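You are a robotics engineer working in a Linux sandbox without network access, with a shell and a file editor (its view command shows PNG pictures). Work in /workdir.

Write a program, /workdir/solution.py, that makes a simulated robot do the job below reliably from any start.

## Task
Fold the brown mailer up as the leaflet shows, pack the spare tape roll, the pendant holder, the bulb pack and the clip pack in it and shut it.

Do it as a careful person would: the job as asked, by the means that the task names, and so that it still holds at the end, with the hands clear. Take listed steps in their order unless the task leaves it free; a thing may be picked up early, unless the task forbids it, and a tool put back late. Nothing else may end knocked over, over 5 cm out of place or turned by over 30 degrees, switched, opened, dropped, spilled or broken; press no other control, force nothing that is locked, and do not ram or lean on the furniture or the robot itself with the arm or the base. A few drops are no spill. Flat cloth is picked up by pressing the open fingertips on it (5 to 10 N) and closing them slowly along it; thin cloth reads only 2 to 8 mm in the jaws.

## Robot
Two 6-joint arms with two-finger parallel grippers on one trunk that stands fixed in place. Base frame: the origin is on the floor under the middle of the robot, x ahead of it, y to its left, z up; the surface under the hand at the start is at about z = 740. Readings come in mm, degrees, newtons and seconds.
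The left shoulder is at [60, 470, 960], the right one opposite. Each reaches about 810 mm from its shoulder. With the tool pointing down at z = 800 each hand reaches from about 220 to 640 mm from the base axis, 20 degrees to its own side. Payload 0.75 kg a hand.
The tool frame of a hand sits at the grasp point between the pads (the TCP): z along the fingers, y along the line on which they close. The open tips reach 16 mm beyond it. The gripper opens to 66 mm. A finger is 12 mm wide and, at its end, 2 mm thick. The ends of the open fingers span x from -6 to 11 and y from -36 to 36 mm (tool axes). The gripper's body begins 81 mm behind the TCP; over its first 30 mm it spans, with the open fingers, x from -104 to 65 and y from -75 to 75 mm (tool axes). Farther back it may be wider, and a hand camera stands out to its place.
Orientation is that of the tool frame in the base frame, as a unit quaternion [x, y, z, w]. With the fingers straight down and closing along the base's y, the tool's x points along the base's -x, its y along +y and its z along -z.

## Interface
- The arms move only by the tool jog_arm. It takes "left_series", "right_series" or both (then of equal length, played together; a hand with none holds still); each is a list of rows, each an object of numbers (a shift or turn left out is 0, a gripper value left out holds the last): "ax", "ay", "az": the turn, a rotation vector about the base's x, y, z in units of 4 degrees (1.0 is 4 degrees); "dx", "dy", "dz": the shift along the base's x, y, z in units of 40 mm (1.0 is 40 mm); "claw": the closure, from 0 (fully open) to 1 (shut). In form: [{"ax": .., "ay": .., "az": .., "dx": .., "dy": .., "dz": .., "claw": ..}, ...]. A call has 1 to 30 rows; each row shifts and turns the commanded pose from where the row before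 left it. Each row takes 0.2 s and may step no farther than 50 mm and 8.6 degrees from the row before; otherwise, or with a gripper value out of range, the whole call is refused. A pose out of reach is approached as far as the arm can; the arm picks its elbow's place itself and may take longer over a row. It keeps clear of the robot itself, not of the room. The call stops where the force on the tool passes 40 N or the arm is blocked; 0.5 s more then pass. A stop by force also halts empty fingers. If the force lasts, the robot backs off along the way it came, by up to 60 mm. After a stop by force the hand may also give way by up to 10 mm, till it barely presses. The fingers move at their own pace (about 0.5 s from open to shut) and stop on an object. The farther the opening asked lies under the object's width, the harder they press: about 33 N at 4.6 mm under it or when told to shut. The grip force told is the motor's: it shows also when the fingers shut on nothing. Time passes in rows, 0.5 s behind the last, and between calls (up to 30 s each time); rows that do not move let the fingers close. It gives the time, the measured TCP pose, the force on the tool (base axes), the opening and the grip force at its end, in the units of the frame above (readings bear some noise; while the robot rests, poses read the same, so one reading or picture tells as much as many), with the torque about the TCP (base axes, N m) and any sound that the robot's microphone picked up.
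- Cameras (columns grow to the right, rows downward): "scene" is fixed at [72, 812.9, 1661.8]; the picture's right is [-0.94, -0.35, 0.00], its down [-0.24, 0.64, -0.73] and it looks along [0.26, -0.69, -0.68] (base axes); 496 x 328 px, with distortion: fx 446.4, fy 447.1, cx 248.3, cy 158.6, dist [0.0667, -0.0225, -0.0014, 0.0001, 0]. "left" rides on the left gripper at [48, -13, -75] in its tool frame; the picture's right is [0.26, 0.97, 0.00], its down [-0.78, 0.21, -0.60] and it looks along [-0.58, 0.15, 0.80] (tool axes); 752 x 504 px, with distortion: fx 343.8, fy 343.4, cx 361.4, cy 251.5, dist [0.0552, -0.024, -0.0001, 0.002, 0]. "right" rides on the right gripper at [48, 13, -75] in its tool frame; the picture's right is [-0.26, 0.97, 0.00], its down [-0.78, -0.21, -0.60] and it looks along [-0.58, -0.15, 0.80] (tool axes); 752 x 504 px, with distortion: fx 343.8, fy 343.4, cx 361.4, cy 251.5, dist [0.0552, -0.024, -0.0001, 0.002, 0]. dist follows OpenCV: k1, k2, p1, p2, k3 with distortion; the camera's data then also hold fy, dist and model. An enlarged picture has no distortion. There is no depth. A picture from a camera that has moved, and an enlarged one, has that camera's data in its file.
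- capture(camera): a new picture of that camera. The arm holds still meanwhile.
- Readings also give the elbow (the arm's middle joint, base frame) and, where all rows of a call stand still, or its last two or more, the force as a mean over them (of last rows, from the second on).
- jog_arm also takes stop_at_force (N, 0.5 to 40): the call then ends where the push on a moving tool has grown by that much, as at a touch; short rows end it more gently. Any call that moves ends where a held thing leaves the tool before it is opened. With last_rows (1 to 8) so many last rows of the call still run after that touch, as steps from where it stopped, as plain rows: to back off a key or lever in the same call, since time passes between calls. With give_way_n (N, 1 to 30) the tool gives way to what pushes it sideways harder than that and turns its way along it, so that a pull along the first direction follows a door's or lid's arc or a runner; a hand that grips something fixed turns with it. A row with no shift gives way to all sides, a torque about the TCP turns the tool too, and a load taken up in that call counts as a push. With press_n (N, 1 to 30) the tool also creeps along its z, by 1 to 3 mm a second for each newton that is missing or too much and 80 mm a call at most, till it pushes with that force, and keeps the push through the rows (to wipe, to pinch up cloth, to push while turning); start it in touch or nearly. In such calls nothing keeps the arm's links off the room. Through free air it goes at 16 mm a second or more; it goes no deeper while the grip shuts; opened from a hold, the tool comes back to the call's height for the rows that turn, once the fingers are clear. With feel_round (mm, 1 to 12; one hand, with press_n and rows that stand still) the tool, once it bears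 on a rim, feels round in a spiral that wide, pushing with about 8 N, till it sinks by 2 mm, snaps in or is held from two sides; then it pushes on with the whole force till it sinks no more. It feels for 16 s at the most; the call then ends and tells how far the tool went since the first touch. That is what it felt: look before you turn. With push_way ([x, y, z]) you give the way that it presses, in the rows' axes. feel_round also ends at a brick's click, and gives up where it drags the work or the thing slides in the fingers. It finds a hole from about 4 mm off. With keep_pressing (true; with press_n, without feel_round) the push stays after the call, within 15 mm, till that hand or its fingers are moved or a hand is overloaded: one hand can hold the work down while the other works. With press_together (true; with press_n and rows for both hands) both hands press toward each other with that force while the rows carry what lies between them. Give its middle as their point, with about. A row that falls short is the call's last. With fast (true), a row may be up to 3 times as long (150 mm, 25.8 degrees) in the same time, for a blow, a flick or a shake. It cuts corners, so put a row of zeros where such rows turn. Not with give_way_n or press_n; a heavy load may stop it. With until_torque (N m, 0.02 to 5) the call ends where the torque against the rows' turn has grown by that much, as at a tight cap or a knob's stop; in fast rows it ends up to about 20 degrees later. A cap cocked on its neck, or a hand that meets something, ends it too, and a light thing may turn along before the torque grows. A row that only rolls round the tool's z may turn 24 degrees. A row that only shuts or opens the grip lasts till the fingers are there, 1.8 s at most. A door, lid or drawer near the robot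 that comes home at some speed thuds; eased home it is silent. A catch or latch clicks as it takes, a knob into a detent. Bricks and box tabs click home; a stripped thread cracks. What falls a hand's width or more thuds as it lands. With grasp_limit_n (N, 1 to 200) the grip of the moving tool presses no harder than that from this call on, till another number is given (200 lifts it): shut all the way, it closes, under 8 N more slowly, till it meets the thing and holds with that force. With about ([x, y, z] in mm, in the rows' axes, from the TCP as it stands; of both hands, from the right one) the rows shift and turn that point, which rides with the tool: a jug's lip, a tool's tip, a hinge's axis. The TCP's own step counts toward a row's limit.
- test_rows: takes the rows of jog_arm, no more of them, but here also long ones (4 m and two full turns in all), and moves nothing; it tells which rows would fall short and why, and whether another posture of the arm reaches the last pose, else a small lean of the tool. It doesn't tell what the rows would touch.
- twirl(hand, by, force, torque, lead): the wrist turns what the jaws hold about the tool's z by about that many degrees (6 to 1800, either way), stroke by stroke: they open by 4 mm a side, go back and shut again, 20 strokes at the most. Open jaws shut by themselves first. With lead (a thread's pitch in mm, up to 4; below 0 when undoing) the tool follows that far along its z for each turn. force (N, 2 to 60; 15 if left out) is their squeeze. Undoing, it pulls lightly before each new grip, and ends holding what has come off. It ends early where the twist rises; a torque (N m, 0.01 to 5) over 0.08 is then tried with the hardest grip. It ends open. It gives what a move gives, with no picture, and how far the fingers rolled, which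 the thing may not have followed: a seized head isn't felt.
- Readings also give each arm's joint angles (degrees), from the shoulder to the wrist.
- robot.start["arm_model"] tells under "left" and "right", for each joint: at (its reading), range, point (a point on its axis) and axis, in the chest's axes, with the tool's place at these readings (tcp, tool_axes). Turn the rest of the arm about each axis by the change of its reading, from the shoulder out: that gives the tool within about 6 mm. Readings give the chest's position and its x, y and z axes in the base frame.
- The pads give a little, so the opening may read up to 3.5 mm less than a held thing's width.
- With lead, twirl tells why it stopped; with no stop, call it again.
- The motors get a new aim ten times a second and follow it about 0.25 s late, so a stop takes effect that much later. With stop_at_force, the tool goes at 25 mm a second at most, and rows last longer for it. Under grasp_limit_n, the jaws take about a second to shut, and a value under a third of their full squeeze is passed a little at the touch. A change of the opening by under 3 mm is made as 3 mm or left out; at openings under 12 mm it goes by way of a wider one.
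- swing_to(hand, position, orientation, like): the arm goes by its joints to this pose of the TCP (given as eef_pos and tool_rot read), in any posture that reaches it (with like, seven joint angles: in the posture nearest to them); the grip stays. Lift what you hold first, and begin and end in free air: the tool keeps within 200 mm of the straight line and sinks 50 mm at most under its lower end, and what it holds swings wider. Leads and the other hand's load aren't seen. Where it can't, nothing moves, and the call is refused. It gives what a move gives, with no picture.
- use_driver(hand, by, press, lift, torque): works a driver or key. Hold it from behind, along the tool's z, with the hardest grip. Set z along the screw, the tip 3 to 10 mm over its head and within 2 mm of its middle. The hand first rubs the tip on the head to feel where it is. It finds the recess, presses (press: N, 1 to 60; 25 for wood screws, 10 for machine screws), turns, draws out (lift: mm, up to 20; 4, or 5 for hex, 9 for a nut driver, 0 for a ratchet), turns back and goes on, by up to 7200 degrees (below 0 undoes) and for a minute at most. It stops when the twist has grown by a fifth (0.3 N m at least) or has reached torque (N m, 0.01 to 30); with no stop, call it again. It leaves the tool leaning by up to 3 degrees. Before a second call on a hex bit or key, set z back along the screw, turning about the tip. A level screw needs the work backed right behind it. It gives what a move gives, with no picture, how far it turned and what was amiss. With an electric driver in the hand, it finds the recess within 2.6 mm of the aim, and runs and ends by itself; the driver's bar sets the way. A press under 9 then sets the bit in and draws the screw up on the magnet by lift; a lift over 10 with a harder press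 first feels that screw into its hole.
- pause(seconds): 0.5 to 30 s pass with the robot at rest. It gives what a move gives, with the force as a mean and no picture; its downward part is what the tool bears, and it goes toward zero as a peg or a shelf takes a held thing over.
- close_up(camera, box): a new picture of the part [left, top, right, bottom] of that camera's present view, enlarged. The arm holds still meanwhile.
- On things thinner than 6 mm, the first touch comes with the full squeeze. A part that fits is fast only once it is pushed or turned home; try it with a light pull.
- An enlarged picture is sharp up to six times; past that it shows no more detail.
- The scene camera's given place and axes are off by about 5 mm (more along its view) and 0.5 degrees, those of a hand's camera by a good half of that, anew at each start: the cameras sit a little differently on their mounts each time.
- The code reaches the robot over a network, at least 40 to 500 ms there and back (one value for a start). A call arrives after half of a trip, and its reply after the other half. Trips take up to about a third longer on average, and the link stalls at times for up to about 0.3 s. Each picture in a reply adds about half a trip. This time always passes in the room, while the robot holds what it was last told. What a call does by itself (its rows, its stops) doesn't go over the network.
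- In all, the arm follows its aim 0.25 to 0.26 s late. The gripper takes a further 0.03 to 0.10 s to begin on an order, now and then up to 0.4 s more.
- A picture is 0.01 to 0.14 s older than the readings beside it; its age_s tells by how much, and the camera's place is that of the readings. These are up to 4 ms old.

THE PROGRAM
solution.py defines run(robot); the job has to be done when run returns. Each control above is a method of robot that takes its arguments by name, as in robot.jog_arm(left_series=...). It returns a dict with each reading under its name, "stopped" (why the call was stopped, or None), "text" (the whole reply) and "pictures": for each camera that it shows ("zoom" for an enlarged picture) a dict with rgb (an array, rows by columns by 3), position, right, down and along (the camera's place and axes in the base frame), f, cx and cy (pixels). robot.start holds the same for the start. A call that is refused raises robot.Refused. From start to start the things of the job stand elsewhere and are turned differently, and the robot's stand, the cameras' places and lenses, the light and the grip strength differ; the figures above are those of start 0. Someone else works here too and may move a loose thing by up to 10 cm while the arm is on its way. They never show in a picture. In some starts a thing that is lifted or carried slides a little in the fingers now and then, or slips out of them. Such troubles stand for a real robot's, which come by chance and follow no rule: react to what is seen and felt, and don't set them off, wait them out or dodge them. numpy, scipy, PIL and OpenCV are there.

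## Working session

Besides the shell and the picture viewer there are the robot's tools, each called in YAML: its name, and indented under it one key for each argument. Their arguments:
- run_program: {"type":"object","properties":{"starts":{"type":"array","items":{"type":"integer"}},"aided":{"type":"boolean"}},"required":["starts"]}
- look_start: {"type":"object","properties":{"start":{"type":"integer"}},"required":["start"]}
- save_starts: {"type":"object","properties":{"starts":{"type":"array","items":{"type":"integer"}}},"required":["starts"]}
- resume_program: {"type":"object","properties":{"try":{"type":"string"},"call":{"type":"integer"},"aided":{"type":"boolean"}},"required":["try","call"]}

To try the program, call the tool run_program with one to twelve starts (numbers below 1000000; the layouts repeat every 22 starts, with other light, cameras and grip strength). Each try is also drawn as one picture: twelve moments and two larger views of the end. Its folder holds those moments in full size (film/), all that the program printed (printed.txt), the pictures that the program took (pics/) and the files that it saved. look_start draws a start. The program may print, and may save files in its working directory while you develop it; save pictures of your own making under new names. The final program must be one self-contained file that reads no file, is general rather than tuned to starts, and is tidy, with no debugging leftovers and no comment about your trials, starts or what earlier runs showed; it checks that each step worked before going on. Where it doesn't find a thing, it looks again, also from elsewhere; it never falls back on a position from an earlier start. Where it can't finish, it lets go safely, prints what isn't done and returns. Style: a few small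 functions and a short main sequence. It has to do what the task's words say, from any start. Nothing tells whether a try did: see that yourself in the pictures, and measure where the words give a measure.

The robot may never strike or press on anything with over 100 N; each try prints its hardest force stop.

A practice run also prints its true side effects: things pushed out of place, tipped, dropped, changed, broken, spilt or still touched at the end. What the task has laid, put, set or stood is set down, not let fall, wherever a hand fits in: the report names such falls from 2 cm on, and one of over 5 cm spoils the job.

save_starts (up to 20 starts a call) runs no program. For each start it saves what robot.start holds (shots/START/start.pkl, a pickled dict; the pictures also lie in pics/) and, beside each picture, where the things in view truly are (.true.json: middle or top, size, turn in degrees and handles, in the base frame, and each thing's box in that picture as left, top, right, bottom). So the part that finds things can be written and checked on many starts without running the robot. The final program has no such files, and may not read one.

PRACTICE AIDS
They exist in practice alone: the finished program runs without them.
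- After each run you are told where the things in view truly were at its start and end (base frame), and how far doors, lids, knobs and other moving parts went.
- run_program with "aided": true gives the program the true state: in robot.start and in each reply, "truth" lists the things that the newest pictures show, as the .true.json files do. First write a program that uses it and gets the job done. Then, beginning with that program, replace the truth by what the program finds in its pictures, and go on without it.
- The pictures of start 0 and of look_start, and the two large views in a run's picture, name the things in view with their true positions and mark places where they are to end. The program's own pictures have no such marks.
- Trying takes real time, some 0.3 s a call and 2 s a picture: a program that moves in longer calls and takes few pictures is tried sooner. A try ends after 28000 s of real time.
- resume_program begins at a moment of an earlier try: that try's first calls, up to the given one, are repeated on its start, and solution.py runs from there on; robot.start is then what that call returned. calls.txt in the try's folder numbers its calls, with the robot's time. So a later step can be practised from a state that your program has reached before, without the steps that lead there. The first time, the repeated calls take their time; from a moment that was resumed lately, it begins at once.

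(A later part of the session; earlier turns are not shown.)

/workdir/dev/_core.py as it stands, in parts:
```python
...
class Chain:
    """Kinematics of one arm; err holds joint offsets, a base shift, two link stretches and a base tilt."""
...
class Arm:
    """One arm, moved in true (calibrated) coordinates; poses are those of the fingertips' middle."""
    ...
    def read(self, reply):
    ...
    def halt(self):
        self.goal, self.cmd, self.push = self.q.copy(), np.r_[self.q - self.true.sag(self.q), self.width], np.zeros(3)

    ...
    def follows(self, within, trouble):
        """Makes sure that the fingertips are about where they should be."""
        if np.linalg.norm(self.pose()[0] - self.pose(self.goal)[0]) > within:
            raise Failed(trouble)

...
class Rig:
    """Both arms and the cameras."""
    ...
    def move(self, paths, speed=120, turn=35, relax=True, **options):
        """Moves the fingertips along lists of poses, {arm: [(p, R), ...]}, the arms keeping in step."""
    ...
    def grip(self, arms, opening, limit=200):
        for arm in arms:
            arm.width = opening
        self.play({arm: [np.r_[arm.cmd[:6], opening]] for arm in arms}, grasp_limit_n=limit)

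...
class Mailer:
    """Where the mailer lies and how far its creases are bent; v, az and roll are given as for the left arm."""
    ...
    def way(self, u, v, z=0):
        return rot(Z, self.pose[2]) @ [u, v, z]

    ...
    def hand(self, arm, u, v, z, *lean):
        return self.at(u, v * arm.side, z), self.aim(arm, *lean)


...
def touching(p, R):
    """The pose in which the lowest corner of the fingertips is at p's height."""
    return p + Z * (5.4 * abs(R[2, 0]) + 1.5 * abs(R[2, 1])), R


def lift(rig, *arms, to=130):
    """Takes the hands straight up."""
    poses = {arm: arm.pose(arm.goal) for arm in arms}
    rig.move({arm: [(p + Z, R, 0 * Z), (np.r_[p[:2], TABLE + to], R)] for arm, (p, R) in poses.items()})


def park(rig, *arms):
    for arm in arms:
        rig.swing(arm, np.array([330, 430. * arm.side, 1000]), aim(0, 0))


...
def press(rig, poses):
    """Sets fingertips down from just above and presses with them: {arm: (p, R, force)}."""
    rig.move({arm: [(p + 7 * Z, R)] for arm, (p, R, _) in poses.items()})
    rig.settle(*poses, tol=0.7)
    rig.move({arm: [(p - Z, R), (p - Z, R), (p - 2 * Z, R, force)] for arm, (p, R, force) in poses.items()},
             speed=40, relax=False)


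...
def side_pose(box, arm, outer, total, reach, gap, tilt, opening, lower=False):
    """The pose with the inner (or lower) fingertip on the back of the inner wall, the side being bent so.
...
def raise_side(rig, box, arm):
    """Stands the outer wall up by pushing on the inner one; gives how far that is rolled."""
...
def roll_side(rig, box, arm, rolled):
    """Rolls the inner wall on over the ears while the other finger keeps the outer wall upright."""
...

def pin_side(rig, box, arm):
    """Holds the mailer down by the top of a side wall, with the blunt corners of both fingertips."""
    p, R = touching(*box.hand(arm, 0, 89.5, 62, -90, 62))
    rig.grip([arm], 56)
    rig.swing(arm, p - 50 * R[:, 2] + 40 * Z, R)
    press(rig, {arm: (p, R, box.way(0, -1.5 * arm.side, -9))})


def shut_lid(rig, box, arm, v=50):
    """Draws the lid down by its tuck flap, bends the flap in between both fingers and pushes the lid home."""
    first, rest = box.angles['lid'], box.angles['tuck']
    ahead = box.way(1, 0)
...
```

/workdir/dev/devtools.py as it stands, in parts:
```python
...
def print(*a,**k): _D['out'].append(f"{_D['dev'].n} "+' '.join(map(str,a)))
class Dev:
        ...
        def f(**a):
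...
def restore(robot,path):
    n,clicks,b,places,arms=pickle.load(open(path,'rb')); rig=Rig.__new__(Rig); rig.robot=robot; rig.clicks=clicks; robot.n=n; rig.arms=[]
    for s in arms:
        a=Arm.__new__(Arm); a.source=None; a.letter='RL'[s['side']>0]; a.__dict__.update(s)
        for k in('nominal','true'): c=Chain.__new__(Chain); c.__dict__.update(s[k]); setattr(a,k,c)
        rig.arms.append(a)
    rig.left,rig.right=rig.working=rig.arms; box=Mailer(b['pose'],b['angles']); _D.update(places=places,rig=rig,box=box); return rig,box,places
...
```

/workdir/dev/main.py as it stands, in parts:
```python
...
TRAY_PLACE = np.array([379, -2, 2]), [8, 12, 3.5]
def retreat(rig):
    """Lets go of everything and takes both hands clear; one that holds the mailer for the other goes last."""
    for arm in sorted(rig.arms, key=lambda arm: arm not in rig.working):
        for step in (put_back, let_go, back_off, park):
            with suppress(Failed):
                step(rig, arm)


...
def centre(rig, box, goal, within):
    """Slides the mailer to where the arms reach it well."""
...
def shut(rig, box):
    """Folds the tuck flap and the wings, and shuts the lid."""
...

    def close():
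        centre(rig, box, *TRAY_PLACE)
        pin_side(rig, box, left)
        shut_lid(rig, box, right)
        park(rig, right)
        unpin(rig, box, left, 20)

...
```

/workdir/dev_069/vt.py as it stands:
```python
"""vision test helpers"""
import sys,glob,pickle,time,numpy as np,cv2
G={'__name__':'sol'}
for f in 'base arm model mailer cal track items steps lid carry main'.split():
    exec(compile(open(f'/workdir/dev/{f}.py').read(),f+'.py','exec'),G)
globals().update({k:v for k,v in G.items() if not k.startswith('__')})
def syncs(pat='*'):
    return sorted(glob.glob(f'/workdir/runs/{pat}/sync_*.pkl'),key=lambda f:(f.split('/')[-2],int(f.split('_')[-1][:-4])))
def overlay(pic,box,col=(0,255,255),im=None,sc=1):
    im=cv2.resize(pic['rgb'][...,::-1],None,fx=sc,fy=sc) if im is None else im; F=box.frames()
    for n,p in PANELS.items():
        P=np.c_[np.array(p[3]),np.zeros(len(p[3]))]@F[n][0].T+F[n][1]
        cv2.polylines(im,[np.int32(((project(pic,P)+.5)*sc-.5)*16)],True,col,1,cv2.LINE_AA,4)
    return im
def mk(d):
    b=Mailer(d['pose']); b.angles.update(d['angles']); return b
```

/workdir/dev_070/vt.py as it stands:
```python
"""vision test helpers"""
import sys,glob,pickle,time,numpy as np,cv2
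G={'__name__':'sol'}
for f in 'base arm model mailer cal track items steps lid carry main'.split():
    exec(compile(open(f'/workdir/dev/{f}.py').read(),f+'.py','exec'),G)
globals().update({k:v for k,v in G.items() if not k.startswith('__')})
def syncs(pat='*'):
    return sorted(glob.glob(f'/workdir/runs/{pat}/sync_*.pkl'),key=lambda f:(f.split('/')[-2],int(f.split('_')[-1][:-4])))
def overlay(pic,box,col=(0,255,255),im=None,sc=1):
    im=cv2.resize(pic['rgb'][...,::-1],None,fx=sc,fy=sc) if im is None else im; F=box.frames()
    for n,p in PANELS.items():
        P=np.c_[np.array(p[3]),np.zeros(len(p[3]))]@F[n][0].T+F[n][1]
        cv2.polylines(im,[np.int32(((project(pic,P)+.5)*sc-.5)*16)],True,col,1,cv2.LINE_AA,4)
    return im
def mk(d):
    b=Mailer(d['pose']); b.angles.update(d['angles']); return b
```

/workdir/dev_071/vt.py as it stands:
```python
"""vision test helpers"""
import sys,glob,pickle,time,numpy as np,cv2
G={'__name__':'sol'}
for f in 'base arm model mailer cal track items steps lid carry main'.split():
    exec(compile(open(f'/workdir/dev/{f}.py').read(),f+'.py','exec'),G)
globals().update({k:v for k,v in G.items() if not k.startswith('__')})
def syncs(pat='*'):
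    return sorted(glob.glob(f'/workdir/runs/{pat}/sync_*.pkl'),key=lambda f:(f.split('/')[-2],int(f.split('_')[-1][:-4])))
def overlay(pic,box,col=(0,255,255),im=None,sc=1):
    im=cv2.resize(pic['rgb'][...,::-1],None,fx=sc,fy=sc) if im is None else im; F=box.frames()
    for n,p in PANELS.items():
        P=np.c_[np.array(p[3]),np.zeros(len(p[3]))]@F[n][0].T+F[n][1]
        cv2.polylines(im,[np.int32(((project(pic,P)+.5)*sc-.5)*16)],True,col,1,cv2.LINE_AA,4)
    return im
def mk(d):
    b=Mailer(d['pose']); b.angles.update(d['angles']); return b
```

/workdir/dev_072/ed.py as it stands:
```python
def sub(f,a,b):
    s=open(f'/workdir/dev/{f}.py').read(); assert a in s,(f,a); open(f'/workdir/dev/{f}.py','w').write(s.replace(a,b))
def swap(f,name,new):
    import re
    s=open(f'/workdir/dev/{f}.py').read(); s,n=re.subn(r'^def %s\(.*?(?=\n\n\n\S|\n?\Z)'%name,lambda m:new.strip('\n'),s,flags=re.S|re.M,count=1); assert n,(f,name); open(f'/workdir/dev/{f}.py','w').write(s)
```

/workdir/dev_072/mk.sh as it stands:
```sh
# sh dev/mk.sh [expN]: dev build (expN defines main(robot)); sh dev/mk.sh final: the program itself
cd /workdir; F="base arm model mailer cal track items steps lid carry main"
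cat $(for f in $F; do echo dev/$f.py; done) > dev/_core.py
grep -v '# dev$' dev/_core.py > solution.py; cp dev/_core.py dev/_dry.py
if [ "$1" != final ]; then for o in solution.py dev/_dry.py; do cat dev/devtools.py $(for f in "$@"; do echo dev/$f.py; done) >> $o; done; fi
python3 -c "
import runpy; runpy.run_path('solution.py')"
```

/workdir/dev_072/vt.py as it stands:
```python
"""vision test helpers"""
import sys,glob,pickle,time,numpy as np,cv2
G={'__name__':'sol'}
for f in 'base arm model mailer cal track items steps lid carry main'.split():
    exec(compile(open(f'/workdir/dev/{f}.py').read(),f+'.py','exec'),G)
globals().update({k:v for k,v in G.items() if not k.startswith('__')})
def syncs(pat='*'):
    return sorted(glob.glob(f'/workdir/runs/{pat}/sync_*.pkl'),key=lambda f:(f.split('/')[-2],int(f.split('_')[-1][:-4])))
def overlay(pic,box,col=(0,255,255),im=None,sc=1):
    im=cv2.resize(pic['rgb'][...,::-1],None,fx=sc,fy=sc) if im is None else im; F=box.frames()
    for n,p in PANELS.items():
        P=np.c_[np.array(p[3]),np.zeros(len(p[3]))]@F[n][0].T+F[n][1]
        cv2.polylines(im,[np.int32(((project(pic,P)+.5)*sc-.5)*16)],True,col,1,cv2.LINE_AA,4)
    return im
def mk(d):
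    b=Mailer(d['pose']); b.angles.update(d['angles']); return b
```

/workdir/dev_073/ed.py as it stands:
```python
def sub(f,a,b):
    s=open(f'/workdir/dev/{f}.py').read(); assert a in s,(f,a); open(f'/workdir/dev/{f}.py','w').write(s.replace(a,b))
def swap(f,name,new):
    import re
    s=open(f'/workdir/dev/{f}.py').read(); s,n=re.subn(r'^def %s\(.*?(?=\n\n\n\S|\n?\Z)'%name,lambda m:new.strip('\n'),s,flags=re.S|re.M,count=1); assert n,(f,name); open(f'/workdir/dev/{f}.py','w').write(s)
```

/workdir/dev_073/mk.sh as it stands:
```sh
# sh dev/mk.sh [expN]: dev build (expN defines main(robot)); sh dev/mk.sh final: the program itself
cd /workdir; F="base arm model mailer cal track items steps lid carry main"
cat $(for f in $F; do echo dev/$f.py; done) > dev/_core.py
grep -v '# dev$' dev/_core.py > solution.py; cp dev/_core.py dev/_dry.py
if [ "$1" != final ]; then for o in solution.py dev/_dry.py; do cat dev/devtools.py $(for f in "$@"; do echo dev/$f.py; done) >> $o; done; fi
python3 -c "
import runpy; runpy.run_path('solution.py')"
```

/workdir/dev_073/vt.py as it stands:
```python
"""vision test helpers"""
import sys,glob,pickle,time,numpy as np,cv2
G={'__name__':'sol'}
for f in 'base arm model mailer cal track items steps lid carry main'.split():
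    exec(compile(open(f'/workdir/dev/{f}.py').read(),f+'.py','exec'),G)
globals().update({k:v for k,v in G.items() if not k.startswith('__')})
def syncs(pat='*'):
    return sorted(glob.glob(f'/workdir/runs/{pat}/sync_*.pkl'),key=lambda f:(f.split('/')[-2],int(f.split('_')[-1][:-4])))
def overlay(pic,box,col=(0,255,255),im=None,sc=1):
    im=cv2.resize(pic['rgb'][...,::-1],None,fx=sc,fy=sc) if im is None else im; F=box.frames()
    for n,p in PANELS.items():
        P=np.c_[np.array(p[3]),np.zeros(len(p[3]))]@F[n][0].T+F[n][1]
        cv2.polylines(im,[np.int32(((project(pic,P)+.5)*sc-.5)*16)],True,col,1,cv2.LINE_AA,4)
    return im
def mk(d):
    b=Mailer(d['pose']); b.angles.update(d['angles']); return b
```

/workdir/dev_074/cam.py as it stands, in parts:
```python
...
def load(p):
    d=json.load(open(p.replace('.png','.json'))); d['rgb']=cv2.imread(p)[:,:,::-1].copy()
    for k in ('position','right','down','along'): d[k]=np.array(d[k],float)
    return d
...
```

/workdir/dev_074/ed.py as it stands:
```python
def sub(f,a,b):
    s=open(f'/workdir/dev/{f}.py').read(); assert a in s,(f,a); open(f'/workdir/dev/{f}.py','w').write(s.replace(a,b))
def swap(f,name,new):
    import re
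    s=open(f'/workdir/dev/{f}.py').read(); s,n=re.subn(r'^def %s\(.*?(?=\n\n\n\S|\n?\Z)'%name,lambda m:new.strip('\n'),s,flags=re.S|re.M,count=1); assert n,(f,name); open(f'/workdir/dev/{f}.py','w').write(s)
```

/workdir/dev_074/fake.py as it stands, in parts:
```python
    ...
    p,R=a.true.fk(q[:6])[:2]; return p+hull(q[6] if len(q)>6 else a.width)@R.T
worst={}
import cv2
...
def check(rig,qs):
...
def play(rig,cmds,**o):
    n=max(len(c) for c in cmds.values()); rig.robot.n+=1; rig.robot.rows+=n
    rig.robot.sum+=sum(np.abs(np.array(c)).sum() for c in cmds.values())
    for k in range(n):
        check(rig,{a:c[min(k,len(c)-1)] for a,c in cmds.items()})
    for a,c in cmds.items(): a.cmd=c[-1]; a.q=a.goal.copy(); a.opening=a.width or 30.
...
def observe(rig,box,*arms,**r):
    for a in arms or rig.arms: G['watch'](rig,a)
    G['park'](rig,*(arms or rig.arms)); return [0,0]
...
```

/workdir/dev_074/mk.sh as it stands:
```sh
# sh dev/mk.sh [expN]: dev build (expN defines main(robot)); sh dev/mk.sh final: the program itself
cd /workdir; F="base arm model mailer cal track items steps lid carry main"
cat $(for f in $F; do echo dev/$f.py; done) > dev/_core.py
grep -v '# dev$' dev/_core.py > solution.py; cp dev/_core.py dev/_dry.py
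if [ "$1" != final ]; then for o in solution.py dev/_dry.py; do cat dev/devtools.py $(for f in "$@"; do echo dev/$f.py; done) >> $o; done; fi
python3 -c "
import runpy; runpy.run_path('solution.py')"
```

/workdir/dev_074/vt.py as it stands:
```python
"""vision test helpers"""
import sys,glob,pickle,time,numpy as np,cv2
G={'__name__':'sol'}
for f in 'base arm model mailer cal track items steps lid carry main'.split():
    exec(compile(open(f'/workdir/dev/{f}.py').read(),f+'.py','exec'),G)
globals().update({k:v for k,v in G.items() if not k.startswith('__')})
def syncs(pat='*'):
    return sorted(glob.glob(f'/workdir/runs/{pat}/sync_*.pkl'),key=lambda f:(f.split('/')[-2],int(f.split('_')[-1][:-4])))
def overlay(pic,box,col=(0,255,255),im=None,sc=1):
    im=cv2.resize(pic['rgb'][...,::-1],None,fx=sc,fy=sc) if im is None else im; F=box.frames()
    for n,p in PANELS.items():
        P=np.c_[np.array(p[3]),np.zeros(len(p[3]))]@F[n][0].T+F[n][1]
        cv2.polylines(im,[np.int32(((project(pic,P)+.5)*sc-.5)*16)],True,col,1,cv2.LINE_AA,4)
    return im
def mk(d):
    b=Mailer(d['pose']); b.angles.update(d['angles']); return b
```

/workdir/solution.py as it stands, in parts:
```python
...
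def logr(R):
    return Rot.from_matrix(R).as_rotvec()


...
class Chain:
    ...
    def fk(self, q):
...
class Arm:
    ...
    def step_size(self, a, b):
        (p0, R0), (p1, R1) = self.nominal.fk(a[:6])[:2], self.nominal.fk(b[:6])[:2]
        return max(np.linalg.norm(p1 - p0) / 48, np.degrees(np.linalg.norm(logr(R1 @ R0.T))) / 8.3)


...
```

```bash
cd /workdir; grep -h "out of reach" runs/*/dev.txt | cut -c1-200 | head; cat > /tmp/r1.py <<'E'
import sys; sys.path.insert(0,'/workdir/dev')
from vt import *
np.set_printoptions(precision=1,suppress=True,linewidth=200)
log=pickle.load(open('runs/077_start219/log.pkl','rb'))
for n,k,arg,o in log:
    if 617<n<676 and k!='capture':
        w=[x for x in o['where'] if x.split(':')[0] not in('move','swing','command','grip','settle','carry')]
        print(n,w[-1],k[:3],len(arg.get('right_series',[])),np.delete(o['right_joint angles'],2),o['right_eef_pos'],o['right_elbow'],'L',o['left_eef_pos'])
st=pickle.load(open('shots/13/start.pkl','rb')); print(np.array(st['arm_model']['right']['range']).T)
E
python3 /tmp/r1.py
```

```text
145 sliding the mailer into place: a move was stopped: out of reach
165 sliding the mailer into place: a move was stopped: out of reach
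185 sliding the mailer into place: a move was stopped: out of reach
728 a move was stopped: out of reach
141 sliding the mailer into place: a move was stopped: out of reach
161 sliding the mailer into place: a move was stopped: out of reach
181 sliding the mailer into place: a move was stopped: out of reach
201 sliding the mailer into place: a move was stopped: out of reach
221 sliding the mailer into place: a move was stopped: out of reach
122 sliding the mailer into place: a move was stopped: out of reach
618 hold_side:1205 jog 0 [  9.6 -17.8 117.3  -3.2  77.9   8.7] [328.3, -436.0, 1015.4] [24.9, -476.0, 1264.0] L [339.3, 421.1, 1019.3]
619 hold_side:1206 swi 0 [  9.6 -17.9 117.3  -3.3  77.9   8.7] [327.9, -436.2, 1015.2] [24.9, -476.0, 1264.0] L [345.0, 87.9, 877.4]
620 hold_side:1207 jog 0 [  9.5 -17.9 117.4  -3.3  77.9   8.7] [327.6, -436.2, 1015.0] [24.9, -476.0, 1264.0] L [365.0, 89.4, 833.4]
621 hold_side:1208 jog 0 [  9.5 -17.9 117.4  -3.3  77.9   8.7] [327.4, -436.3, 1014.9] [24.9, -476.0, 1264.0] L [364.4, 88.9, 833.3]
622 hold_side:1208 jog 0 [  9.5 -17.9 117.4  -3.3  78.    8.7] [327.3, -436.3, 1014.9] [24.9, -476.0, 1264.0] L [364.6, 89.5, 832.3]
623 hold_side:1208 jog 0 [  9.5 -17.9 117.5  -3.3  78.    8.7] [327.1, -436.4, 1014.9] [24.9, -476.0, 1264.0] L [366.2, 89.8, 832.0]
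624 hold_side:1209 jog 0 [  9.5 -18.  117.5  -3.3  78.    8.7] [326.9, -436.6, 1015.0] [24.9, -476.0, 1264.0] L [382.8, 90.6, 792.4]
625 hold_side:1210 jog 0 [  9.5 -18.  117.5  -3.3  78.    8.7] [326.8, -436.6, 1015.0] [24.0, -476.0, 1264.2] L [382.9, 90.5, 792.5]
626 scoop_side:1113 jog 1 [  9.6 -18.  117.5  -3.5  78.    9.3] [326.7, -437.0, 1015.0] [24.0, -476.0, 1264.2] L [383.0, 90.5, 792.5]
627 scoop_side:1115 swi 0 [ 13.5  28.7 117.1  71.8  55.6 -49.5] [398.5, -227.6, 824.0] [251.0, -423.9, 1194.1] L [383.1, 90.4, 792.6]
628 scoop_side:1117 jog 5 [ 13.3  39.6 115.4  77.4  53.7 -59.9] [396.1, -228.8, 759.4] [291.1, -415.1, 1152.9] L [383.1, 90.3, 792.7]
629 scoop_side:1118 jog 3 [ 13.4  39.7 115.3  77.6  53.7 -59.9] [395.6, -228.1, 758.7] [291.1, -415.1, 1152.9] L [383.2, 90.3, 792.8]
630 scoop_side:1118 jog 3 [ 13.6  40.  115.2  77.5  53.6 -59.8] [394.7, -227.5, 757.3] [291.9, -414.0, 1152.2] L [383.2, 90.3, 792.8]
631 scoop_side:1118 jog 3 [ 13.5  39.9 115.3  77.9  53.2 -60.3] [396.6, -228.1, 756.5] [291.9, -414.0, 1152.2] L [383.2, 90.2, 792.8]
632 scoop_side:1118 jog 3 [ 13.5  39.9 115.4  77.8  53.4 -60.1] [395.0, -228.5, 756.8] [291.9, -414.0, 1152.2] L [383.3, 90.2, 792.9]
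633 scoop_side:1117 jog 3 [ 13.5  40.4 115.   78.1  53.4 -60.7] [397.2, -227.7, 755.0] [293.1, -413.9, 1150.0] L [383.3, 90.2, 792.9]
634 scoop_side:1118 jog 3 [ 13.5  40.4 115.1  78.5  53.4 -60.9] [397.1, -227.7, 755.1] [293.1, -413.9, 1150.0] L [383.3, 90.2, 792.9]
635 scoop_side:1118 jog 3 [ 13.4  40.4 115.1  78.2  53.5 -60.6] [396.5, -228.1, 755.4] [293.1, -413.9, 1150.0] L [383.3, 90.2, 792.9]
636 scoop_side:1118 jog 3 [ 13.4  40.4 115.2  78.4  53.5 -61.1] [396.4, -228.1, 755.3] [293.1, -413.9, 1150.0] L [383.3, 90.2, 792.8]
637 scoop_side:1118 jog 3 [ 13.4  40.4 115.2  78.4  53.5 -60.9] [396.4, -228.1, 755.3] [293.1, -413.9, 1150.0] L [383.3, 90.2, 792.8]
638 scoop_side:1120 jog 23 [ 42.3  22.2 109.1  47.7  23.8  -9.6] [386.6, -92.2, 856.2] [184.9, -357.0, 1215.1] L [383.9, 91.1, 792.8]
639 scoop_side:1121 jog 10 [ 14.7  27.6 118.   69.1  51.  -47.3] [397.1, -231.7, 815.7] [245.0, -421.1, 1198.2] L [383.8, 91.0, 792.8]
640 lift:863 jog 5 [ 14.6  22.7 117.4  65.1  53.  -41.1] [399.7, -231.9, 848.2] [224.8, -426.8, 1214.0] L [383.8, 90.9, 792.8]
641 watch:900 jog 1 [ 14.6  22.7 117.4  65.3  52.9 -41.1] [400.2, -231.7, 848.4] [224.8, -426.8, 1214.0] L [383.8, 90.9, 792.8]
642 watch:901 swi 0 [ 47.3  -4.  107.1   5.3  58.1 -28.4] [316.9, -169.1, 1006.7] [86.0, -442.2, 1263.1] L [383.7, 90.8, 792.8]
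644 park:868 swi 0 [  9.8 -17.7 117.2  -3.4  77.7   9.3] [329.4, -435.0, 1015.4] [26.0, -475.9, 1263.8] L [383.7, 90.7, 792.8]
645 raise_side:1131 jog 1 [  9.4 -17.9 117.4  -3.3  78.    9. ] [327.4, -437.1, 1015.1] [25.1, -475.9, 1263.9] L [383.7, 90.7, 792.9]
646 raise_side:1133 swi 0 [ 11.   22.6 116.1  62.4  56.9 -40.5] [406.7, -251.5, 855.1] [227.1, -437.1, 1214.0] L [383.7, 90.7, 792.9]
647 raise_side:1134 jog 5 [ 11.   31.6 116.5  68.1  53.2 -50.9] [403.8, -252.0, 796.5] [263.9, -430.0, 1184.1] L [383.6, 90.6, 792.9]
648 raise_side:1135 jog 19 [ 35.5  32.  107.3  71.8  33.9 -34.6] [394.8, -101.1, 806.8] [231.0, -348.1, 1182.9] L [384.2, 91.8, 792.9]
649 roll_side:1159 jog 8 [ 55.   32.8 100.9 -31.3  23.   70.6] [389.6, -70.3, 797.8] [181.9, -295.9, 1180.0] L [384.3, 92.2, 792.8]
650 roll_side:1162 jog 5 [ 57.8  37.6  95.  -36.   34.1  77.4] [388.1, -72.1, 779.4] [183.1, -274.9, 1161.0] L [384.0, 91.9, 792.8]
651 latch_side:1170 jog 4 [ 57.5  36.3  96.5 -35.5  33.9  76.5] [386.3, -77.4, 784.0] [181.0, -280.2, 1167.0] L [382.1, 89.1, 792.6]
652 latch_side:1171 jog 1 [ 57.5  36.2  96.5 -35.7  33.9  76.5] [386.6, -77.5, 784.2] [181.0, -280.2, 1167.0] L [382.2, 89.1, 792.6]
653 latch_side:1172 pau 0 [ 57.6  36.2  96.5 -36.2  33.9  76.8] [387.3, -77.3, 784.9] [181.0, -280.2, 1167.0] L [382.5, 89.8, 792.9]
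654 latch_side:1173 jog 20 [ 57.2  36.8  96.6 -33.8  32.9  78.1] [384.1, -77.9, 777.1] [183.0, -278.8, 1163.9] L [382.0, 89.7, 792.7]
655 latch_side:1174 jog 2 [ 57.5  37.3  96.4 -37.3  32.6  78.5] [388.5, -76.0, 777.3] [183.1, -277.1, 1163.1] L [383.5, 90.6, 792.4]
656 latch_side:1175 jog 1 [ 57.4  38.   96.3 -37.4  32.   78.3] [388.3, -76.6, 771.5] [185.2, -274.9, 1160.0] L [383.7, 90.9, 792.4]
657 latch_side:1170 jog 4 [ 57.4  36.3  96.5 -36.2  33.7  76.3] [388.1, -78.4, 783.7] [181.9, -280.1, 1166.1] L [382.7, 89.5, 792.6]
658 latch_side:1171 jog 1 [ 57.2  36.3  96.5 -35.7  33.7  76. ] [388.7, -79.4, 783.5] [181.9, -280.1, 1166.1] L [383.1, 90.0, 792.6]
659 latch_side:1172 pau 0 [ 57.1  36.3  96.5 -35.7  33.8  75.8] [389.6, -80.9, 783.6] [183.0, -281.0, 1167.2] L [383.6, 91.2, 792.5]
660 latch_side:1173 jog 20 [ 56.8  37.2  96.6 -34.   32.9  76.9] [387.1, -81.5, 774.4] [185.0, -278.8, 1162.9] L [383.4, 91.0, 792.6]
661 latch_side:1174 jog 2 [ 57.2  37.5  96.6 -37.   32.8  77.6] [388.5, -80.0, 774.0] [183.9, -276.8, 1162.1] L [384.1, 91.7, 792.6]
662 latch_side:1175 jog 1 [ 57.2  38.   96.6 -36.9  32.7  77.6] [387.5, -80.9, 769.8] [185.2, -275.1, 1160.1] L [384.1, 91.7, 792.7]
663 latch_side:1178 jog 1 [ 57.3  38.   96.5 -37.2  32.7  77.6] [387.7, -80.5, 770.0] [185.2, -275.1, 1160.1] L [384.0, 91.6, 792.7]
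664 lift:863 jog 7 [ 57.5  28.3  94.2 -30.1  43.2  68.6] [390.0, -79.2, 856.6] [165.2, -305.9, 1196.2] L [383.9, 91.4, 792.8]
665 leave_side:1218 jog 0 [ 57.5  28.3  94.3 -29.9  43.1  68.4] [389.5, -79.2, 856.3] [165.2, -305.9, 1196.2] L [383.9, 91.4, 792.8]
666 leave_side:1220 jog 0 [ 57.5  28.3  94.3 -29.9  43.1  68.4] [389.3, -79.4, 856.4] [163.9, -306.1, 1196.0] L [349.4, 88.4, 868.0]
667 park:868 swi 0 [ 57.5  28.2  94.4 -29.9  43.1  68.4] [389.2, -79.5, 856.5] [163.9, -306.1, 1196.0] L [340.8, 420.0, 1019.7]
668 park:868 swi 0 [ 57.5  28.2  94.4 -29.8  43.1  68.4] [389.2, -79.5, 856.5] [163.9, -306.1, 1196.0] L [340.8, 420.2, 1016.0]
669 watch:900 jog 0 [ 57.5  28.2  94.4 -29.8  43.1  68.4] [389.1, -79.6, 856.5] [163.9, -306.1, 1196.0] L [341.2, 420.3, 1015.1]
670 watch:901 swi 0 [ 57.5  28.2  94.4 -29.8  43.1  68.4] [389.1, -79.6, 856.6] [163.9, -306.1, 1196.0] L [324.7, 166.9, 1007.5]
672 watch:900 jog 1 [ 57.5  28.2  94.4 -29.8  43.1  68.1] [389.0, -79.6, 856.7] [163.9, -306.1, 1196.0] L [325.7, 165.1, 1008.3]
673 watch:901 swi 0 [ 47.3  -3.9 107.3   5.1  58.2 -28.5] [316.2, -169.8, 1005.5] [86.0, -441.1, 1263.0] L [325.8, 164.7, 1008.6]
675 park:868 swi 0 [ 47.2  -4.  107.4   5.3  58.2 -28.7] [316.0, -170.3, 1005.1] [85.9, -442.0, 1262.9] L [341.2, 420.3, 1019.2]
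[[-175. -104.    0.    2. -175. -105. -175.]
 [ 175.   70.    0.  178.  175.  126.  175.]]
```

```bash
cd /workdir; cat > dev/sing.py <<'E'
"""least wrist bend (nominal commands) through a step, over box poses"""
import sys; sys.path.insert(0,'/workdir/dev')
from vt import *
np.set_printoptions(precision=0,suppress=True,linewidth=200)
class Dry(Rig):
    def __init__(s,ck):
        n,clicks,b,places,arms=pickle.load(open(ck,'rb')); s.arms=[]; s.log=[]; s.box=b
        for d in arms:
            a=Arm.__new__(Arm); a.source=None; a.__dict__.update(d)
            for k in('nominal','true'): c=Chain.__new__(Chain); c.__dict__.update(d[k]); setattr(a,k,c)
            s.arms.append(a)
        s.left,s.right=s.working=s.arms; s.n=0
    clicks=property(lambda s:2*s.n)
    def call(s,*a,**k): s.n+=1; return {'stopped':None}
    def command(s,arm,q): arm.cmd=np.r_[q,arm.cmd[6]]; arm.q=q
    def swing(s,arm,p,R,flip=False): Rig.swing(s,arm,p,R,flip); arm.q=arm.goal.copy()
    def play(s,cmds,**o):
        import traceback; w=[f.name for f in traceback.extract_stack() if f.name not in('play','move','grip','settle','press','lift','carry')][-1]; s.n+=1
        for a,c in cmds.items():
            s.log+=[(w,a.name,q[:6],p[:6]) for p,q in zip([a.cmd]+c,c)]; a.cmd=c[-1]; a.q=a.goal.copy(); a.opening=a.width or 30.
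if __name__=='__main__':
  for y in (20,0,-12,-22):
    for x in (372,393,406):
        out=[]
        for yaw in (-7,-1,7):
            rig=Dry(sys.argv[1]); box=Mailer([x,y,yaw],dict(back=88,front=88))
            try: roll_side(rig,box,rig.right,raise_side(rig,box,rig.right))
            except Failed as e: out.append(str(e)); continue
            Q=np.array([l[2] for l in rig.log]); D=np.abs(Q-[l[3] for l in rig.log]).max()
            out.append(f'bend {np.abs(Q[:,4]).min():4.1f} step {D:3.0f} end {Q[-1,3:]}')
        print(x,y,*out,sep=' | ')
E
python3 dev/sing.py runs/077_start219/ck_617.pkl
```

```text
372 | 20 | bend  4.5 step  43 end [-35.  44.  93.] | bend  7.5 step  32 end [-35.  40.  88.] | bend 10.2 step  27 end [-35.  36.  78.]
393 | 20 | bend  6.7 step  36 end [-34.  44.  90.] | bend  9.6 step  28 end [-35.  41.  84.] | bend 12.2 step  24 end [-34.  36.  75.]
406 | 20 | bend  8.1 step  32 end [-33.  44.  89.] | bend 10.9 step  26 end [-34.  41.  82.] | bend 13.1 step  22 end [-33.  36.  73.]
372 | 0 | bend  3.8 step  55 end [-36.  41.  94.] | bend  6.2 step  39 end [-37.  38.  89.] | bend  8.7 step  32 end [-37.  33.  79.]
393 | 0 | bend  6.0 step  42 end [-35.  41.  91.] | bend  8.4 step  33 end [-36.  38.  85.] | bend 10.1 step  27 end [-36.  33.  76.]
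406 | 0 | bend  7.1 step  36 end [-35.  42.  90.] | bend  9.5 step  30 end [-35.  38.  83.] | bend 11.1 step  25 end [-35.  34.  73.]
372 | -12 | bend  3.3 step  61 end [-37.  40.  95.] | bend  5.6 step  44 end [-38.  36.  89.] | bend  7.5 step  36 end [-38.  32.  80.]
393 | -12 | bend  5.0 step  45 end [-36.  40.  92.] | bend  7.3 step  36 end [-37.  36.  86.] | bend  8.9 step  29 end [-37.  32.  76.]
406 | -12 | bend  6.1 step  38 end [-36.  40.  90.] | bend  8.4 step  32 end [-36.  37.  84.] | bend  9.9 step  26 end [-35.  32.  74.]
372 | -22 | bend  2.5 step  64 end [-38.  38.  95.] | bend  5.0 step  48 end [-39.  35.  90.] | bend  6.5 step  38 end [-39.  30.  81.]
393 | -22 | bend  4.2 step  46 end [-37.  39.  92.] | bend  6.4 step  38 end [-38.  35.  86.] | bend  8.0 step  31 end [-37.  31.  76.]
406 | -22 | bend  5.4 step  38 end [-37.  39.  91.] | bend  7.5 step  33 end [-37.  35.  84.] | bend  9.0 step  27 end [-36.  31.  74.]
```

```bash
cd /workdir; cat > dev/exp37.py <<'E'


def main(robot):
    rig,box,places=restore(robot,'/workdir/runs/077_start219/ck_617.pkl'); robot.n=0
    for a in rig.arms: a.read(robot.start); a.halt()
    park(rig,*rig.arms); arm=rig.right; size=Arm.step_size
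    for fine in (0,12):
      Arm.step_size=lambda s,a,b: max(size(s,a,b),np.abs(b-a)[:6].max()/fine if fine else 0)
      for pose in ((397,0,5),(393,0,-1),(393,-12,-1),(393,-22,-1),(372,0,-1),(393,-12,-7),(372,-22,-7)):
        box=Mailer(pose,dict(back=88,front=88))
        p,R,*_=side_pose(box,arm,86,62,35,1.5,45,56); rig.grip([arm],56); rig.swing(arm,p+40*Z,R); rig.move({arm:[(p,R)]})
        try: roll_side(rig,box,arm,62); print(fine,pose,'ok',arm.q,arm.pose()[0]-arm.pose(arm.goal)[0])
        except Failed as e: print(fine,pose,e,arm.q)
        retreat(rig)
E
sh dev/mk.sh exp37; cat dev/ed.py > /dev/null; ls runs/077_start219/ck_617.pkl
```

```text
runs/077_start219/ck_617.pkl
```

run_program:
  starts: [219]
  aided: true

```text
start 219: the program ran to its end; ended at 234 s after 165 calls; force stops 0; side effects: none; picture: runs/078_start219/film.png
truly, at the start (base frame, mm): brown mailer middle [332.0, 23.0, 741.0], turned -88.0 degrees; spare tape roll middle [372.0, 321.0, 748.0], turned 73.0 degrees; brown mailer inside top [336.0, 23.0, 743.0], turned -88.0 degrees; pendant holder middle [460.0, 289.0, 756.0], turned -75.0 degrees; bulb pack middle [328.0, -321.0, 755.0], turned -71.0 degrees; clip pack middle [422.0, -297.0, 751.0], turned -90.0 degrees; brown mailer left outer wall middle [328.0, 145.0, 741.0], turned to -0.0 degrees (shut 90.0, open 0.0); brown mailer left wall top middle [327.0, 178.0, 741.0], turned to 0.0 degrees (shut 90.0, open 0.0); brown mailer left inner wall middle [326.0, 209.0, 741.0], turned to 0.0 degrees (shut 90.0, open 0.0); brown mailer left front ear middle [244.0, 135.0, 741.0], turned to -0.0 degrees (shut 90.0, open 0.0); brown mailer left back ear middle [413.0, 140.0, 741.0], turned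 to 0.0 degrees (shut 90.0, open 0.0); brown mailer front wall middle [247.0, 20.0, 741.0], turned to 0.0 degrees (shut 90.0, open 0.0); brown mailer back wall middle [418.0, 25.0, 741.0], turned to -0.0 degrees (shut 90.0, open 0.0); brown mailer left lid wing middle [499.0, 131.0, 741.0], turned to 0.0 degrees (shut 90.0, open 0.0); brown mailer right wall top middle [337.0, -132.0, 741.0], turned to 0.0 degrees (shut 90.0, open 0.0); brown mailer right inner wall middle [338.0, -164.0, 741.0], turned to 0.0 degrees (shut 90.0, open 0.0)
truly, at the end (base frame, mm): brown mailer middle [332.0, 23.0, 741.0], turned -88.0 degrees; spare tape roll middle [372.0, 321.0, 748.0], turned 73.0 degrees; brown mailer inside top [336.0, 23.0, 743.0], turned -88.0 degrees; pendant holder middle [460.0, 289.0, 756.0], turned -75.0 degrees; bulb pack middle [328.0, -321.0, 755.0], turned -71.0 degrees; clip pack middle [422.0, -297.0, 751.0], turned -90.0 degrees; brown mailer left inner wall middle [326.0, 209.0, 741.0], turned to 0.0 degrees (shut 90.0, open 0.0); brown mailer left wall top middle [327.0, 178.0, 741.0], turned to 0.0 degrees (shut 90.0, open 0.0); brown mailer right inner wall middle [338.0, -164.0, 741.0], turned to 0.0 degrees (shut 90.0, open 0.0); brown mailer left outer wall middle [328.0, 145.0, 741.0], turned to -0.0 degrees (shut 90.0, open 0.0); brown mailer left back ear middle [413.0, 140.0, 741.0], turned to 0.0 degrees (shut 90.0, open 0.0); brown mailer right wall top middle [337.0, -132.0, 741.0], turned to 0.0 degrees (shut 90.0, open 0.0); brown mailer left lid wing middle [499.0, 131.0, 741.0], turned to 0.0 degrees (shut 90.0, open 0.0); brown mailer right outer wall middle [336.0, -100.0, 741.0], turned to -0.0 degrees (shut 90.0, open 0.0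); brown mailer right front ear middle [252.0, -95.0, 741.0], turned to -0.0 degrees (shut 90.0, open 0.0); brown mailer right back ear middle [420.0, -89.0, 741.0], turned to 0.0 degrees (shut 90.0, open 0.0)
truly, parts that move: brown mailer left outer wall turns from 90 (shut) to 0 (open) degrees: -0 at the start, -0 to -0 on the way, -0 at the end; brown mailer left wall top turns from 90 (shut) to 0 (open) degrees: 0 at the start, 0 to 0 on the way, 0 at the end; brown mailer left inner wall turns from 90 (shut) to 0 (open) degrees: 0 at the start, 0 to 0 on the way, 0 at the end; brown mailer left front ear turns from 90 (shut) to 0 (open) degrees: -0 at the start, -0 to -0 on the way, -0 at the end; brown mailer left back ear turns from 90 (shut) to 0 (open) degrees: 0 at the start, 0 to 0 on the way, 0 at the end; brown mailer front wall turns from 90 (shut) to 0 (open) degrees: 0 at the start, 0 to 0 on the way, 0 at the end; brown mailer back wall turns from 90 (shut) to 0 (open) degrees: -0 at the start, -0 to -0 on the way, -0 at the end; brown mailer left lid wing turns from 90 (shut) to 0 (open) degrees: 0 at the start, 0 to 0 on the way, 0 at the end
158 12 (372, -22, -7) ok [ 62.4  34.8 101.9 -38.4  37.9  95.6] [-2.7 -1.  -3. ]
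```

```bash
cd /workdir; cut -c1-520 runs/078_start219/dev.txt
```

```text
7 0 (397, 0, 5) ok [ 57.9  38.1  95.1 -35.1  34.3  76.9] [-2.4 -0.6 -3. ]
19 0 (393, 0, -1) ok [ 59.9  38.1  95.1 -36.2  37.3  85.4] [-2.4 -0.9 -3. ]
30   !reach ['roll_side:1159', 'move:303'] time_s: 42.4
left_eef_pos: [340.3, 420.6, 1019.2]
left_tool_rot: [0.002, 1.0, -0.021, -0.008]
left_force: [3.6, -0.1, 0.8]
left_wrist_torque: [0.03, 0.1, 0.05]
left_opening: 66.0
left_grasp_force: 0.0
left_joint angles: [8.2, -13.1, 0.0, 112.1, 2.5, 81.6, 7.6]
left_elbow: [49.9, 471.1, 1266.0]
right_eef_pos: [380.4, -91.4, 806.9]
right_tool_rot: [-0.055, 0.956, 0.221, 0.184]
right_force: [-2.5, -4.1, 2.3]
right_wrist_torque: [-0.07, 0.19, 0.06]
right_opening: 46.9
right_grasp_force: 0.1
right_joint angles: [48.7, 27.1, 0.0, 112.0, 18.9, 8.0, 24.2]
right_elbow: [185.1, -327.0, 1200.1]
right han
30 0 (393, -12, -1) a move was stopped: out of reach [ 48.7  27.1 112.   18.9   8.   24.2]
41   !reach ['roll_side:1159', 'move:303'] time_s: 56.4
left_eef_pos: [342.6, 420.0, 1017.1]
left_tool_rot: [0.002, 1.0, -0.022, -0.016]
left_force: [-2.7, 0.6, -1.2]
left_wrist_torque: [0.03, -0.06, 0.01]
left_opening: 66.0
left_grasp_force: 0.0
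left_joint angles: [8.2, -12.0, 0.0, 111.4, 2.7, 82.0, 7.4]
left_elbow: [56.1, 471.1, 1266.0]
right_eef_pos: [381.4, -99.9, 806.2]
right_tool_rot: [-0.053, 0.956, 0.221, 0.187]
right_force: [-2.9, -3.8, 1.9]
right_wrist_torque: [-0.09, 0.19, 0.02]
right_opening: 46.1
right_grasp_force: 0.2
right_joint angles: [47.9, 26.4, 0.0, 113.5, 23.6, 7.1, 18.9]
right_elbow: [185.1, -331.1, 1202.0]
right 
41 0 (393, -22, -1) a move was stopped: out of reach [ 47.9  26.5 113.5  23.6   7.1  18.9]
52   !reach ['roll_side:1159', 'move:303'] time_s: 70.6
left_eef_pos: [340.0, 420.5, 1018.8]
left_tool_rot: [-0.002, 1.0, -0.021, -0.009]
left_force: [3.3, -0.7, 1.6]
left_wrist_torque: [0.03, 0.13, -0.02]
left_opening: 66.0
left_grasp_force: 0.1
left_joint angles: [8.3, -13.0, 0.0, 112.1, 2.5, 81.6, 8.1]
left_elbow: [49.8, 471.1, 1265.9]
right_eef_pos: [359.8, -77.1, 807.5]
right_tool_rot: [-0.057, 0.955, 0.226, 0.184]
right_force: [-2.0, -3.2, 2.3]
right_wrist_torque: [-0.13, 0.14, -0.02]
right_opening: 46.9
right_grasp_force: 0.0
right_joint angles: [52.2, 26.7, 0.0, 112.7, 9.9, 6.9, 35.9]
right_elbow: [174.9, -322.1, 1201.0]
right 
52 0 (372, 0, -1) a move was stopped: out of reach [ 52.2  26.7 112.7   9.9   6.9  35.9]
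63   !reach ['roll_side:1159', 'move:303'] time_s: 85.3
left_eef_pos: [342.1, 420.3, 1017.5]
left_tool_rot: [0.002, 1.0, -0.024, -0.014]
left_force: [-2.9, 0.3, -1.1]
left_wrist_torque: [0.03, -0.11, 0.01]
left_opening: 66.0
left_grasp_force: 0.1
left_joint angles: [7.9, -12.2, 0.0, 111.6, 3.0, 81.9, 7.2]
left_elbow: [55.0, 471.0, 1266.1]
right_eef_pos: [371.0, -93.4, 806.4]
right_tool_rot: [-0.003, 0.954, 0.244, 0.177]
right_force: [-2.7, -1.8, 3.4]
right_wrist_torque: [-0.05, 0.15, 0.13]
right_opening: 46.9
right_grasp_force: 0.2
right_joint angles: [49.3, 26.1, 0.0, 115.0, 35.8, 5.0, 14.0]
right_elbow: [180.9, -329.8, 1203.0]
right 
63 0 (393, -12, -7) a move was stopped: out of reach [ 49.3  26.1 114.9  35.8   5.   14. ]
74   !reach ['roll_side:1159', 'move:303'] time_s: 99.6
left_eef_pos: [340.6, 420.8, 1019.1]
left_tool_rot: [-0.002, 1.0, -0.02, -0.009]
left_force: [5.1, -0.5, 0.4]
left_wrist_torque: [-0.01, 0.1, 0.01]
left_opening: 66.0
left_grasp_force: 0.0
left_joint angles: [8.3, -12.9, 0.0, 111.9, 2.4, 81.7, 8.0]
left_elbow: [51.0, 470.9, 1265.9]
right_eef_pos: [351.2, -104.0, 809.3]
right_tool_rot: [-0.002, 0.953, 0.249, 0.173]
right_force: [-2.7, -2.9, 3.5]
right_wrist_torque: [0.03, 0.16, 0.09]
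right_opening: 49.6
right_grasp_force: 0.0
right_joint angles: [50.2, 23.2, 0.0, 120.0, 61.0, 3.4, -10.1]
right_elbow: [170.9, -337.1, 1212.0]
right h
74 0 (372, -22, -7) a move was stopped: out of reach [ 50.2  23.2 120.   61.    3.4 -10.1]
86 12 (397, 0, 5) ok [ 57.9  38.1  95.2 -35.7  34.4  77.6] [-1.8 -1.9 -2.9]
98 12 (393, 0, -1) ok [ 60.   38.3  94.6 -36.   37.8  85. ] [-2.1  0.4 -2.6]
110 12 (393, -12, -1) ok [ 59.2  36.9  97.8 -37.3  36.   85.8] [-2.5 -0.9 -3.6]
122 12 (393, -22, -1) ok [ 58.3  35.9  99.8 -37.9  34.9  85.9] [-1.  -0.9 -3.8]
134 12 (372, 0, -1) ok [ 62.3  36.9  97.6 -37.   37.5  88.5] [-2.5 -0.3 -2.6]
146 12 (393, -12, -7) ok [ 60.7  37.6  96.4 -36.6  39.8  91.7] [-2.7 -0.7 -3.5]
158 12 (372, -22, -7) ok [ 62.4  34.8 101.9 -38.4  37.9  95.6] [-2.7 -1.  -3. ]
```

```bash
cd /workdir; python3 - <<'E'
import sys; sys.path.insert(0,'dev')
from ed import *
sub('arm','''        (p0, R0), (p1, R1) = self.nominal.fk(a[:6])[:2], self.nominal.fk(b[:6])[:2]
        return max(np.linalg.norm(p1 - p0) / 48, np.degrees(np.linalg.norm(logr(R1 @ R0.T))) / 8.3)''',
'''        """In rows. Where the wrist is nearly straight its joints spin, and the arm only follows short rows."""
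        (p0, R0), (p1, R1) = self.nominal.fk(a[:6])[:2], self.nominal.fk(b[:6])[:2]
        turn, spin = np.degrees(np.linalg.norm(logr(R1 @ R0.T))), np.abs(b - a)[:6].max()
        return max(np.linalg.norm(p1 - p0) / 48, turn / 8.3, spin / 13)''')
sub('fake','''    for k in range(n):
        check(''','''    for a,c in cmds.items():
        Q=np.array([a.cmd]+list(c)); w=[f.name for f in traceback.extract_stack() if f.filename=='solution.py' and f.name not in ('move','swing','play','grip','settle','carry','press','lift')][-1]+a.letter
        b=BEND.setdefault(w,[99,0,99]); b[0]=min(b[0],np.abs(Q[:,4]).min()); b[1]=max(b[1],np.abs(np.diff(Q[:,:6],axis=0)).max()); b[2]=min(b[2],np.minimum(Q[:,:6]-a.nominal.range[:,0],a.nominal.range[:,1]-Q[:,:6]).min())
    for k in range(n):
        check(''')
sub('fake',"worst={}","worst={}; BEND={}")
sub('fake',"by={}\n","by={}\nprint('bend/step/limit',*[f'{k}:{b[0]:.0f}/{b[1]:.0f}/{b[2]:.0f}' for k,b in BEND.items() if b[0]<22 or b[1]>12 or b[2]<15])\n")
E
sh dev/mk.sh; python3 dev/fake.py | grep "bend/\|dry ok"; cat > /tmp/s2.py <<'E'
import sys; sys.path.insert(0,'/workdir/dev')
from sing import *
for side in ('left','right'):
  s=1 if side=='left' else -1
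  for pose in ((388,0,0),(378,12*s,4*s),(370,22*s,7*s)):
    B=[]
    for run in sorted(glob.glob('runs/07[0-27]_start*')):
        ck=sorted(glob.glob(run+'/ck_*.pkl'),key=lambda f:int(f.split('_')[-1][:-4]))[3]
        rig=Dry(ck); box=Mailer(pose,dict(back=88,front=88)); arm=getattr(rig,side)
        try: roll_side(rig,box,arm,raise_side(rig,box,arm))
        except Failed as e: B.append(-9); continue
        Q=np.array([l[2] for l in rig.log]); B.append(Q[:,4].min())
    print(side,pose,np.sort(B)[:8].round(1).tolist(),np.median(B).round(1))
E
python3 /tmp/s2.py
```

```text
dry ok, rows 1562 sum 632097.33
bend/step/limit watchL:33/0/13 releaseL:31/0/11 releaseR:31/0/7 dragL:15/10/35 pinch_upL:33/8/5 pinR:15/6/20 unpinR:15/7/20 crease_wallL:39/8/13 fold_earL:25/13/24 fold_earR:25/13/25 scoop_sideL:23/15/31 roll_sideL:12/28/32 scoop_sideR:21/17/32 roll_sideR:12/31/32 pack_itemL:29/9/11 pack_itemR:34/13/7 fold_tuckR:33/16/11 shut_lidR:29/14/26
left (388, 0, 0) [10.2, 10.3, 10.3, 10.6, 10.6, 10.6, 10.8, 10.9] 12.2
left (378, 12, 4) [6.6, 6.6, 7.2, 7.2, 7.3, 7.4, 7.6, 7.6] 9.1
left (370, 22, 7) [4.5, 4.6, 4.8, 4.8, 4.8, 4.8, 5.0, 5.1] 6.5
right (388, 0, 0) [8.2, 8.4, 8.5, 9.1, 9.5, 9.7, 9.8, 9.9] 11.4
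right (378, -12, -4) [4.6, 5.0, 5.1, 5.6, 6.2, 6.4, 6.5, 6.8] 8.2
right (370, -22, -7) [2.3, 2.6, 2.7, 3.2, 3.8, 3.9, 4.0, 4.1] 5.6
```

```bash
cd /workdir; sed -i 's|spin / 13|spin / 12|' dev/arm.py; cat > /tmp/s3.py <<'E'
import sys; sys.path.insert(0,'/workdir/dev')
from sing import *
cks=[sorted(glob.glob(run+'/ck_*.pkl'),key=lambda f:int(f.split('_')[-1][:-4]))[3] for run in sorted(glob.glob('runs/07[027]_start*'))[::6]]
for yaw in (-6,2,10):
  print('yaw',yaw)
  for x in (440,420,400,380,360):
    row=[]
    for y in (40,25,10,-5,-25,-45):
        ok=0
        for ck in cks:
            rig=Dry(ck); box=Mailer([x,y,yaw],dict(back=90,front=90,lid=49,tuck=55))
            try: pin_side(rig,box,rig.left); shut_lid(rig,box,rig.right); ok+=1
            except Failed as e: pass
        row.append(ok)
    print(x,row)
print(len(cks))
E
time python3 /tmp/s3.py
```

```text
yaw -6
440 [0, 1, 5, 5, 5, 5]
420 [0, 5, 5, 5, 5, 5]
400 [5, 5, 5, 5, 5, 5]
380 [5, 5, 5, 5, 5, 5]
360 [5, 5, 5, 5, 5, 5]
yaw 2
440 [0, 1, 5, 5, 5, 5]
420 [1, 5, 5, 5, 5, 5]
400 [5, 5, 5, 5, 5, 5]
380 [5, 5, 5, 5, 5, 5]
360 [5, 5, 5, 5, 5, 5]
yaw 10
440 [0, 1, 5, 5, 5, 5]
420 [1, 5, 5, 5, 5, 5]
400 [5, 5, 5, 5, 5, 5]
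380 [5, 5, 5, 5, 5, 5]
360 [5, 5, 5, 5, 5, 5]
5
real	0m29.959s
user	0m29.300s
sys	0m0.160s
```

```bash
cd /workdir; python3 - <<'E'
import sys; sys.path.insert(0,'dev')
from ed import *
swap('lid','pin_side','''def pin_side(rig, box, arm):
    """Holds the mailer down by the top of a side wall, with the blunt corners of both fingertips."""
    (p, R), out = touching(*box.hand(arm, 0, 89.5, 62, -90, 62)), box.way(0, arm.side)
    rig.grip([arm], 56)
    rig.swing(arm, p - 50 * R[:, 2] + 40 * Z, R)
    press(rig, {arm: (p, R, -1.5 * out - 9 * Z)})
    if (arm.pose()[0] - arm.pose(arm.goal)[0]) @ (out - Z) > 3.5:   # they are sliding over the outer edge
        lift(rig, arm, to=76)
        press(rig, {arm: (p - 3 * out, R, -1.5 * out - 9 * Z)})
    arm.follows(10, 'the fingers have slipped off the side wall')
''')
sub('main','''    def close():
        centre(rig, box, *TRAY_PLACE)
''','''    def close():
        if box.angles['lid'] < 20:   # a lid that is half shut leaves no room to grip the wall
            centre(rig, box, *TRAY_PLACE)
''')
E
cat > dev/exp38.py <<'E'


def main(robot):
    """the old pin (to get the failed state), then the retry"""
    global pin_side
    rig,box,places=restore(robot,'/workdir/runs/077_start219/ck_908.pkl'); observe(rig,box); new=pin_side
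    def old(rig,box,arm):
        global pin_side
        p, R = touching(*box.hand(arm, 0, 89.5+OUT, 62, -90, 62))
        rig.grip([arm], 56); rig.swing(arm, p - 50 * R[:, 2] + 40 * Z, R); press(rig, {arm: (p, R, box.way(0, -1.5 * arm.side, -9))})
        print('old pin',arm.pose()[0]-arm.pose(arm.goal)[0]); pin_side=new
    OUT=3; pin_side=old
    shut(rig,box); print('done')
E
sh dev/mk.sh exp38; python3 dev/fake.py | head -3
```

```text
old pin [0. 0. 0.]
done
dry ok, rows 72 sum 29281.05
```

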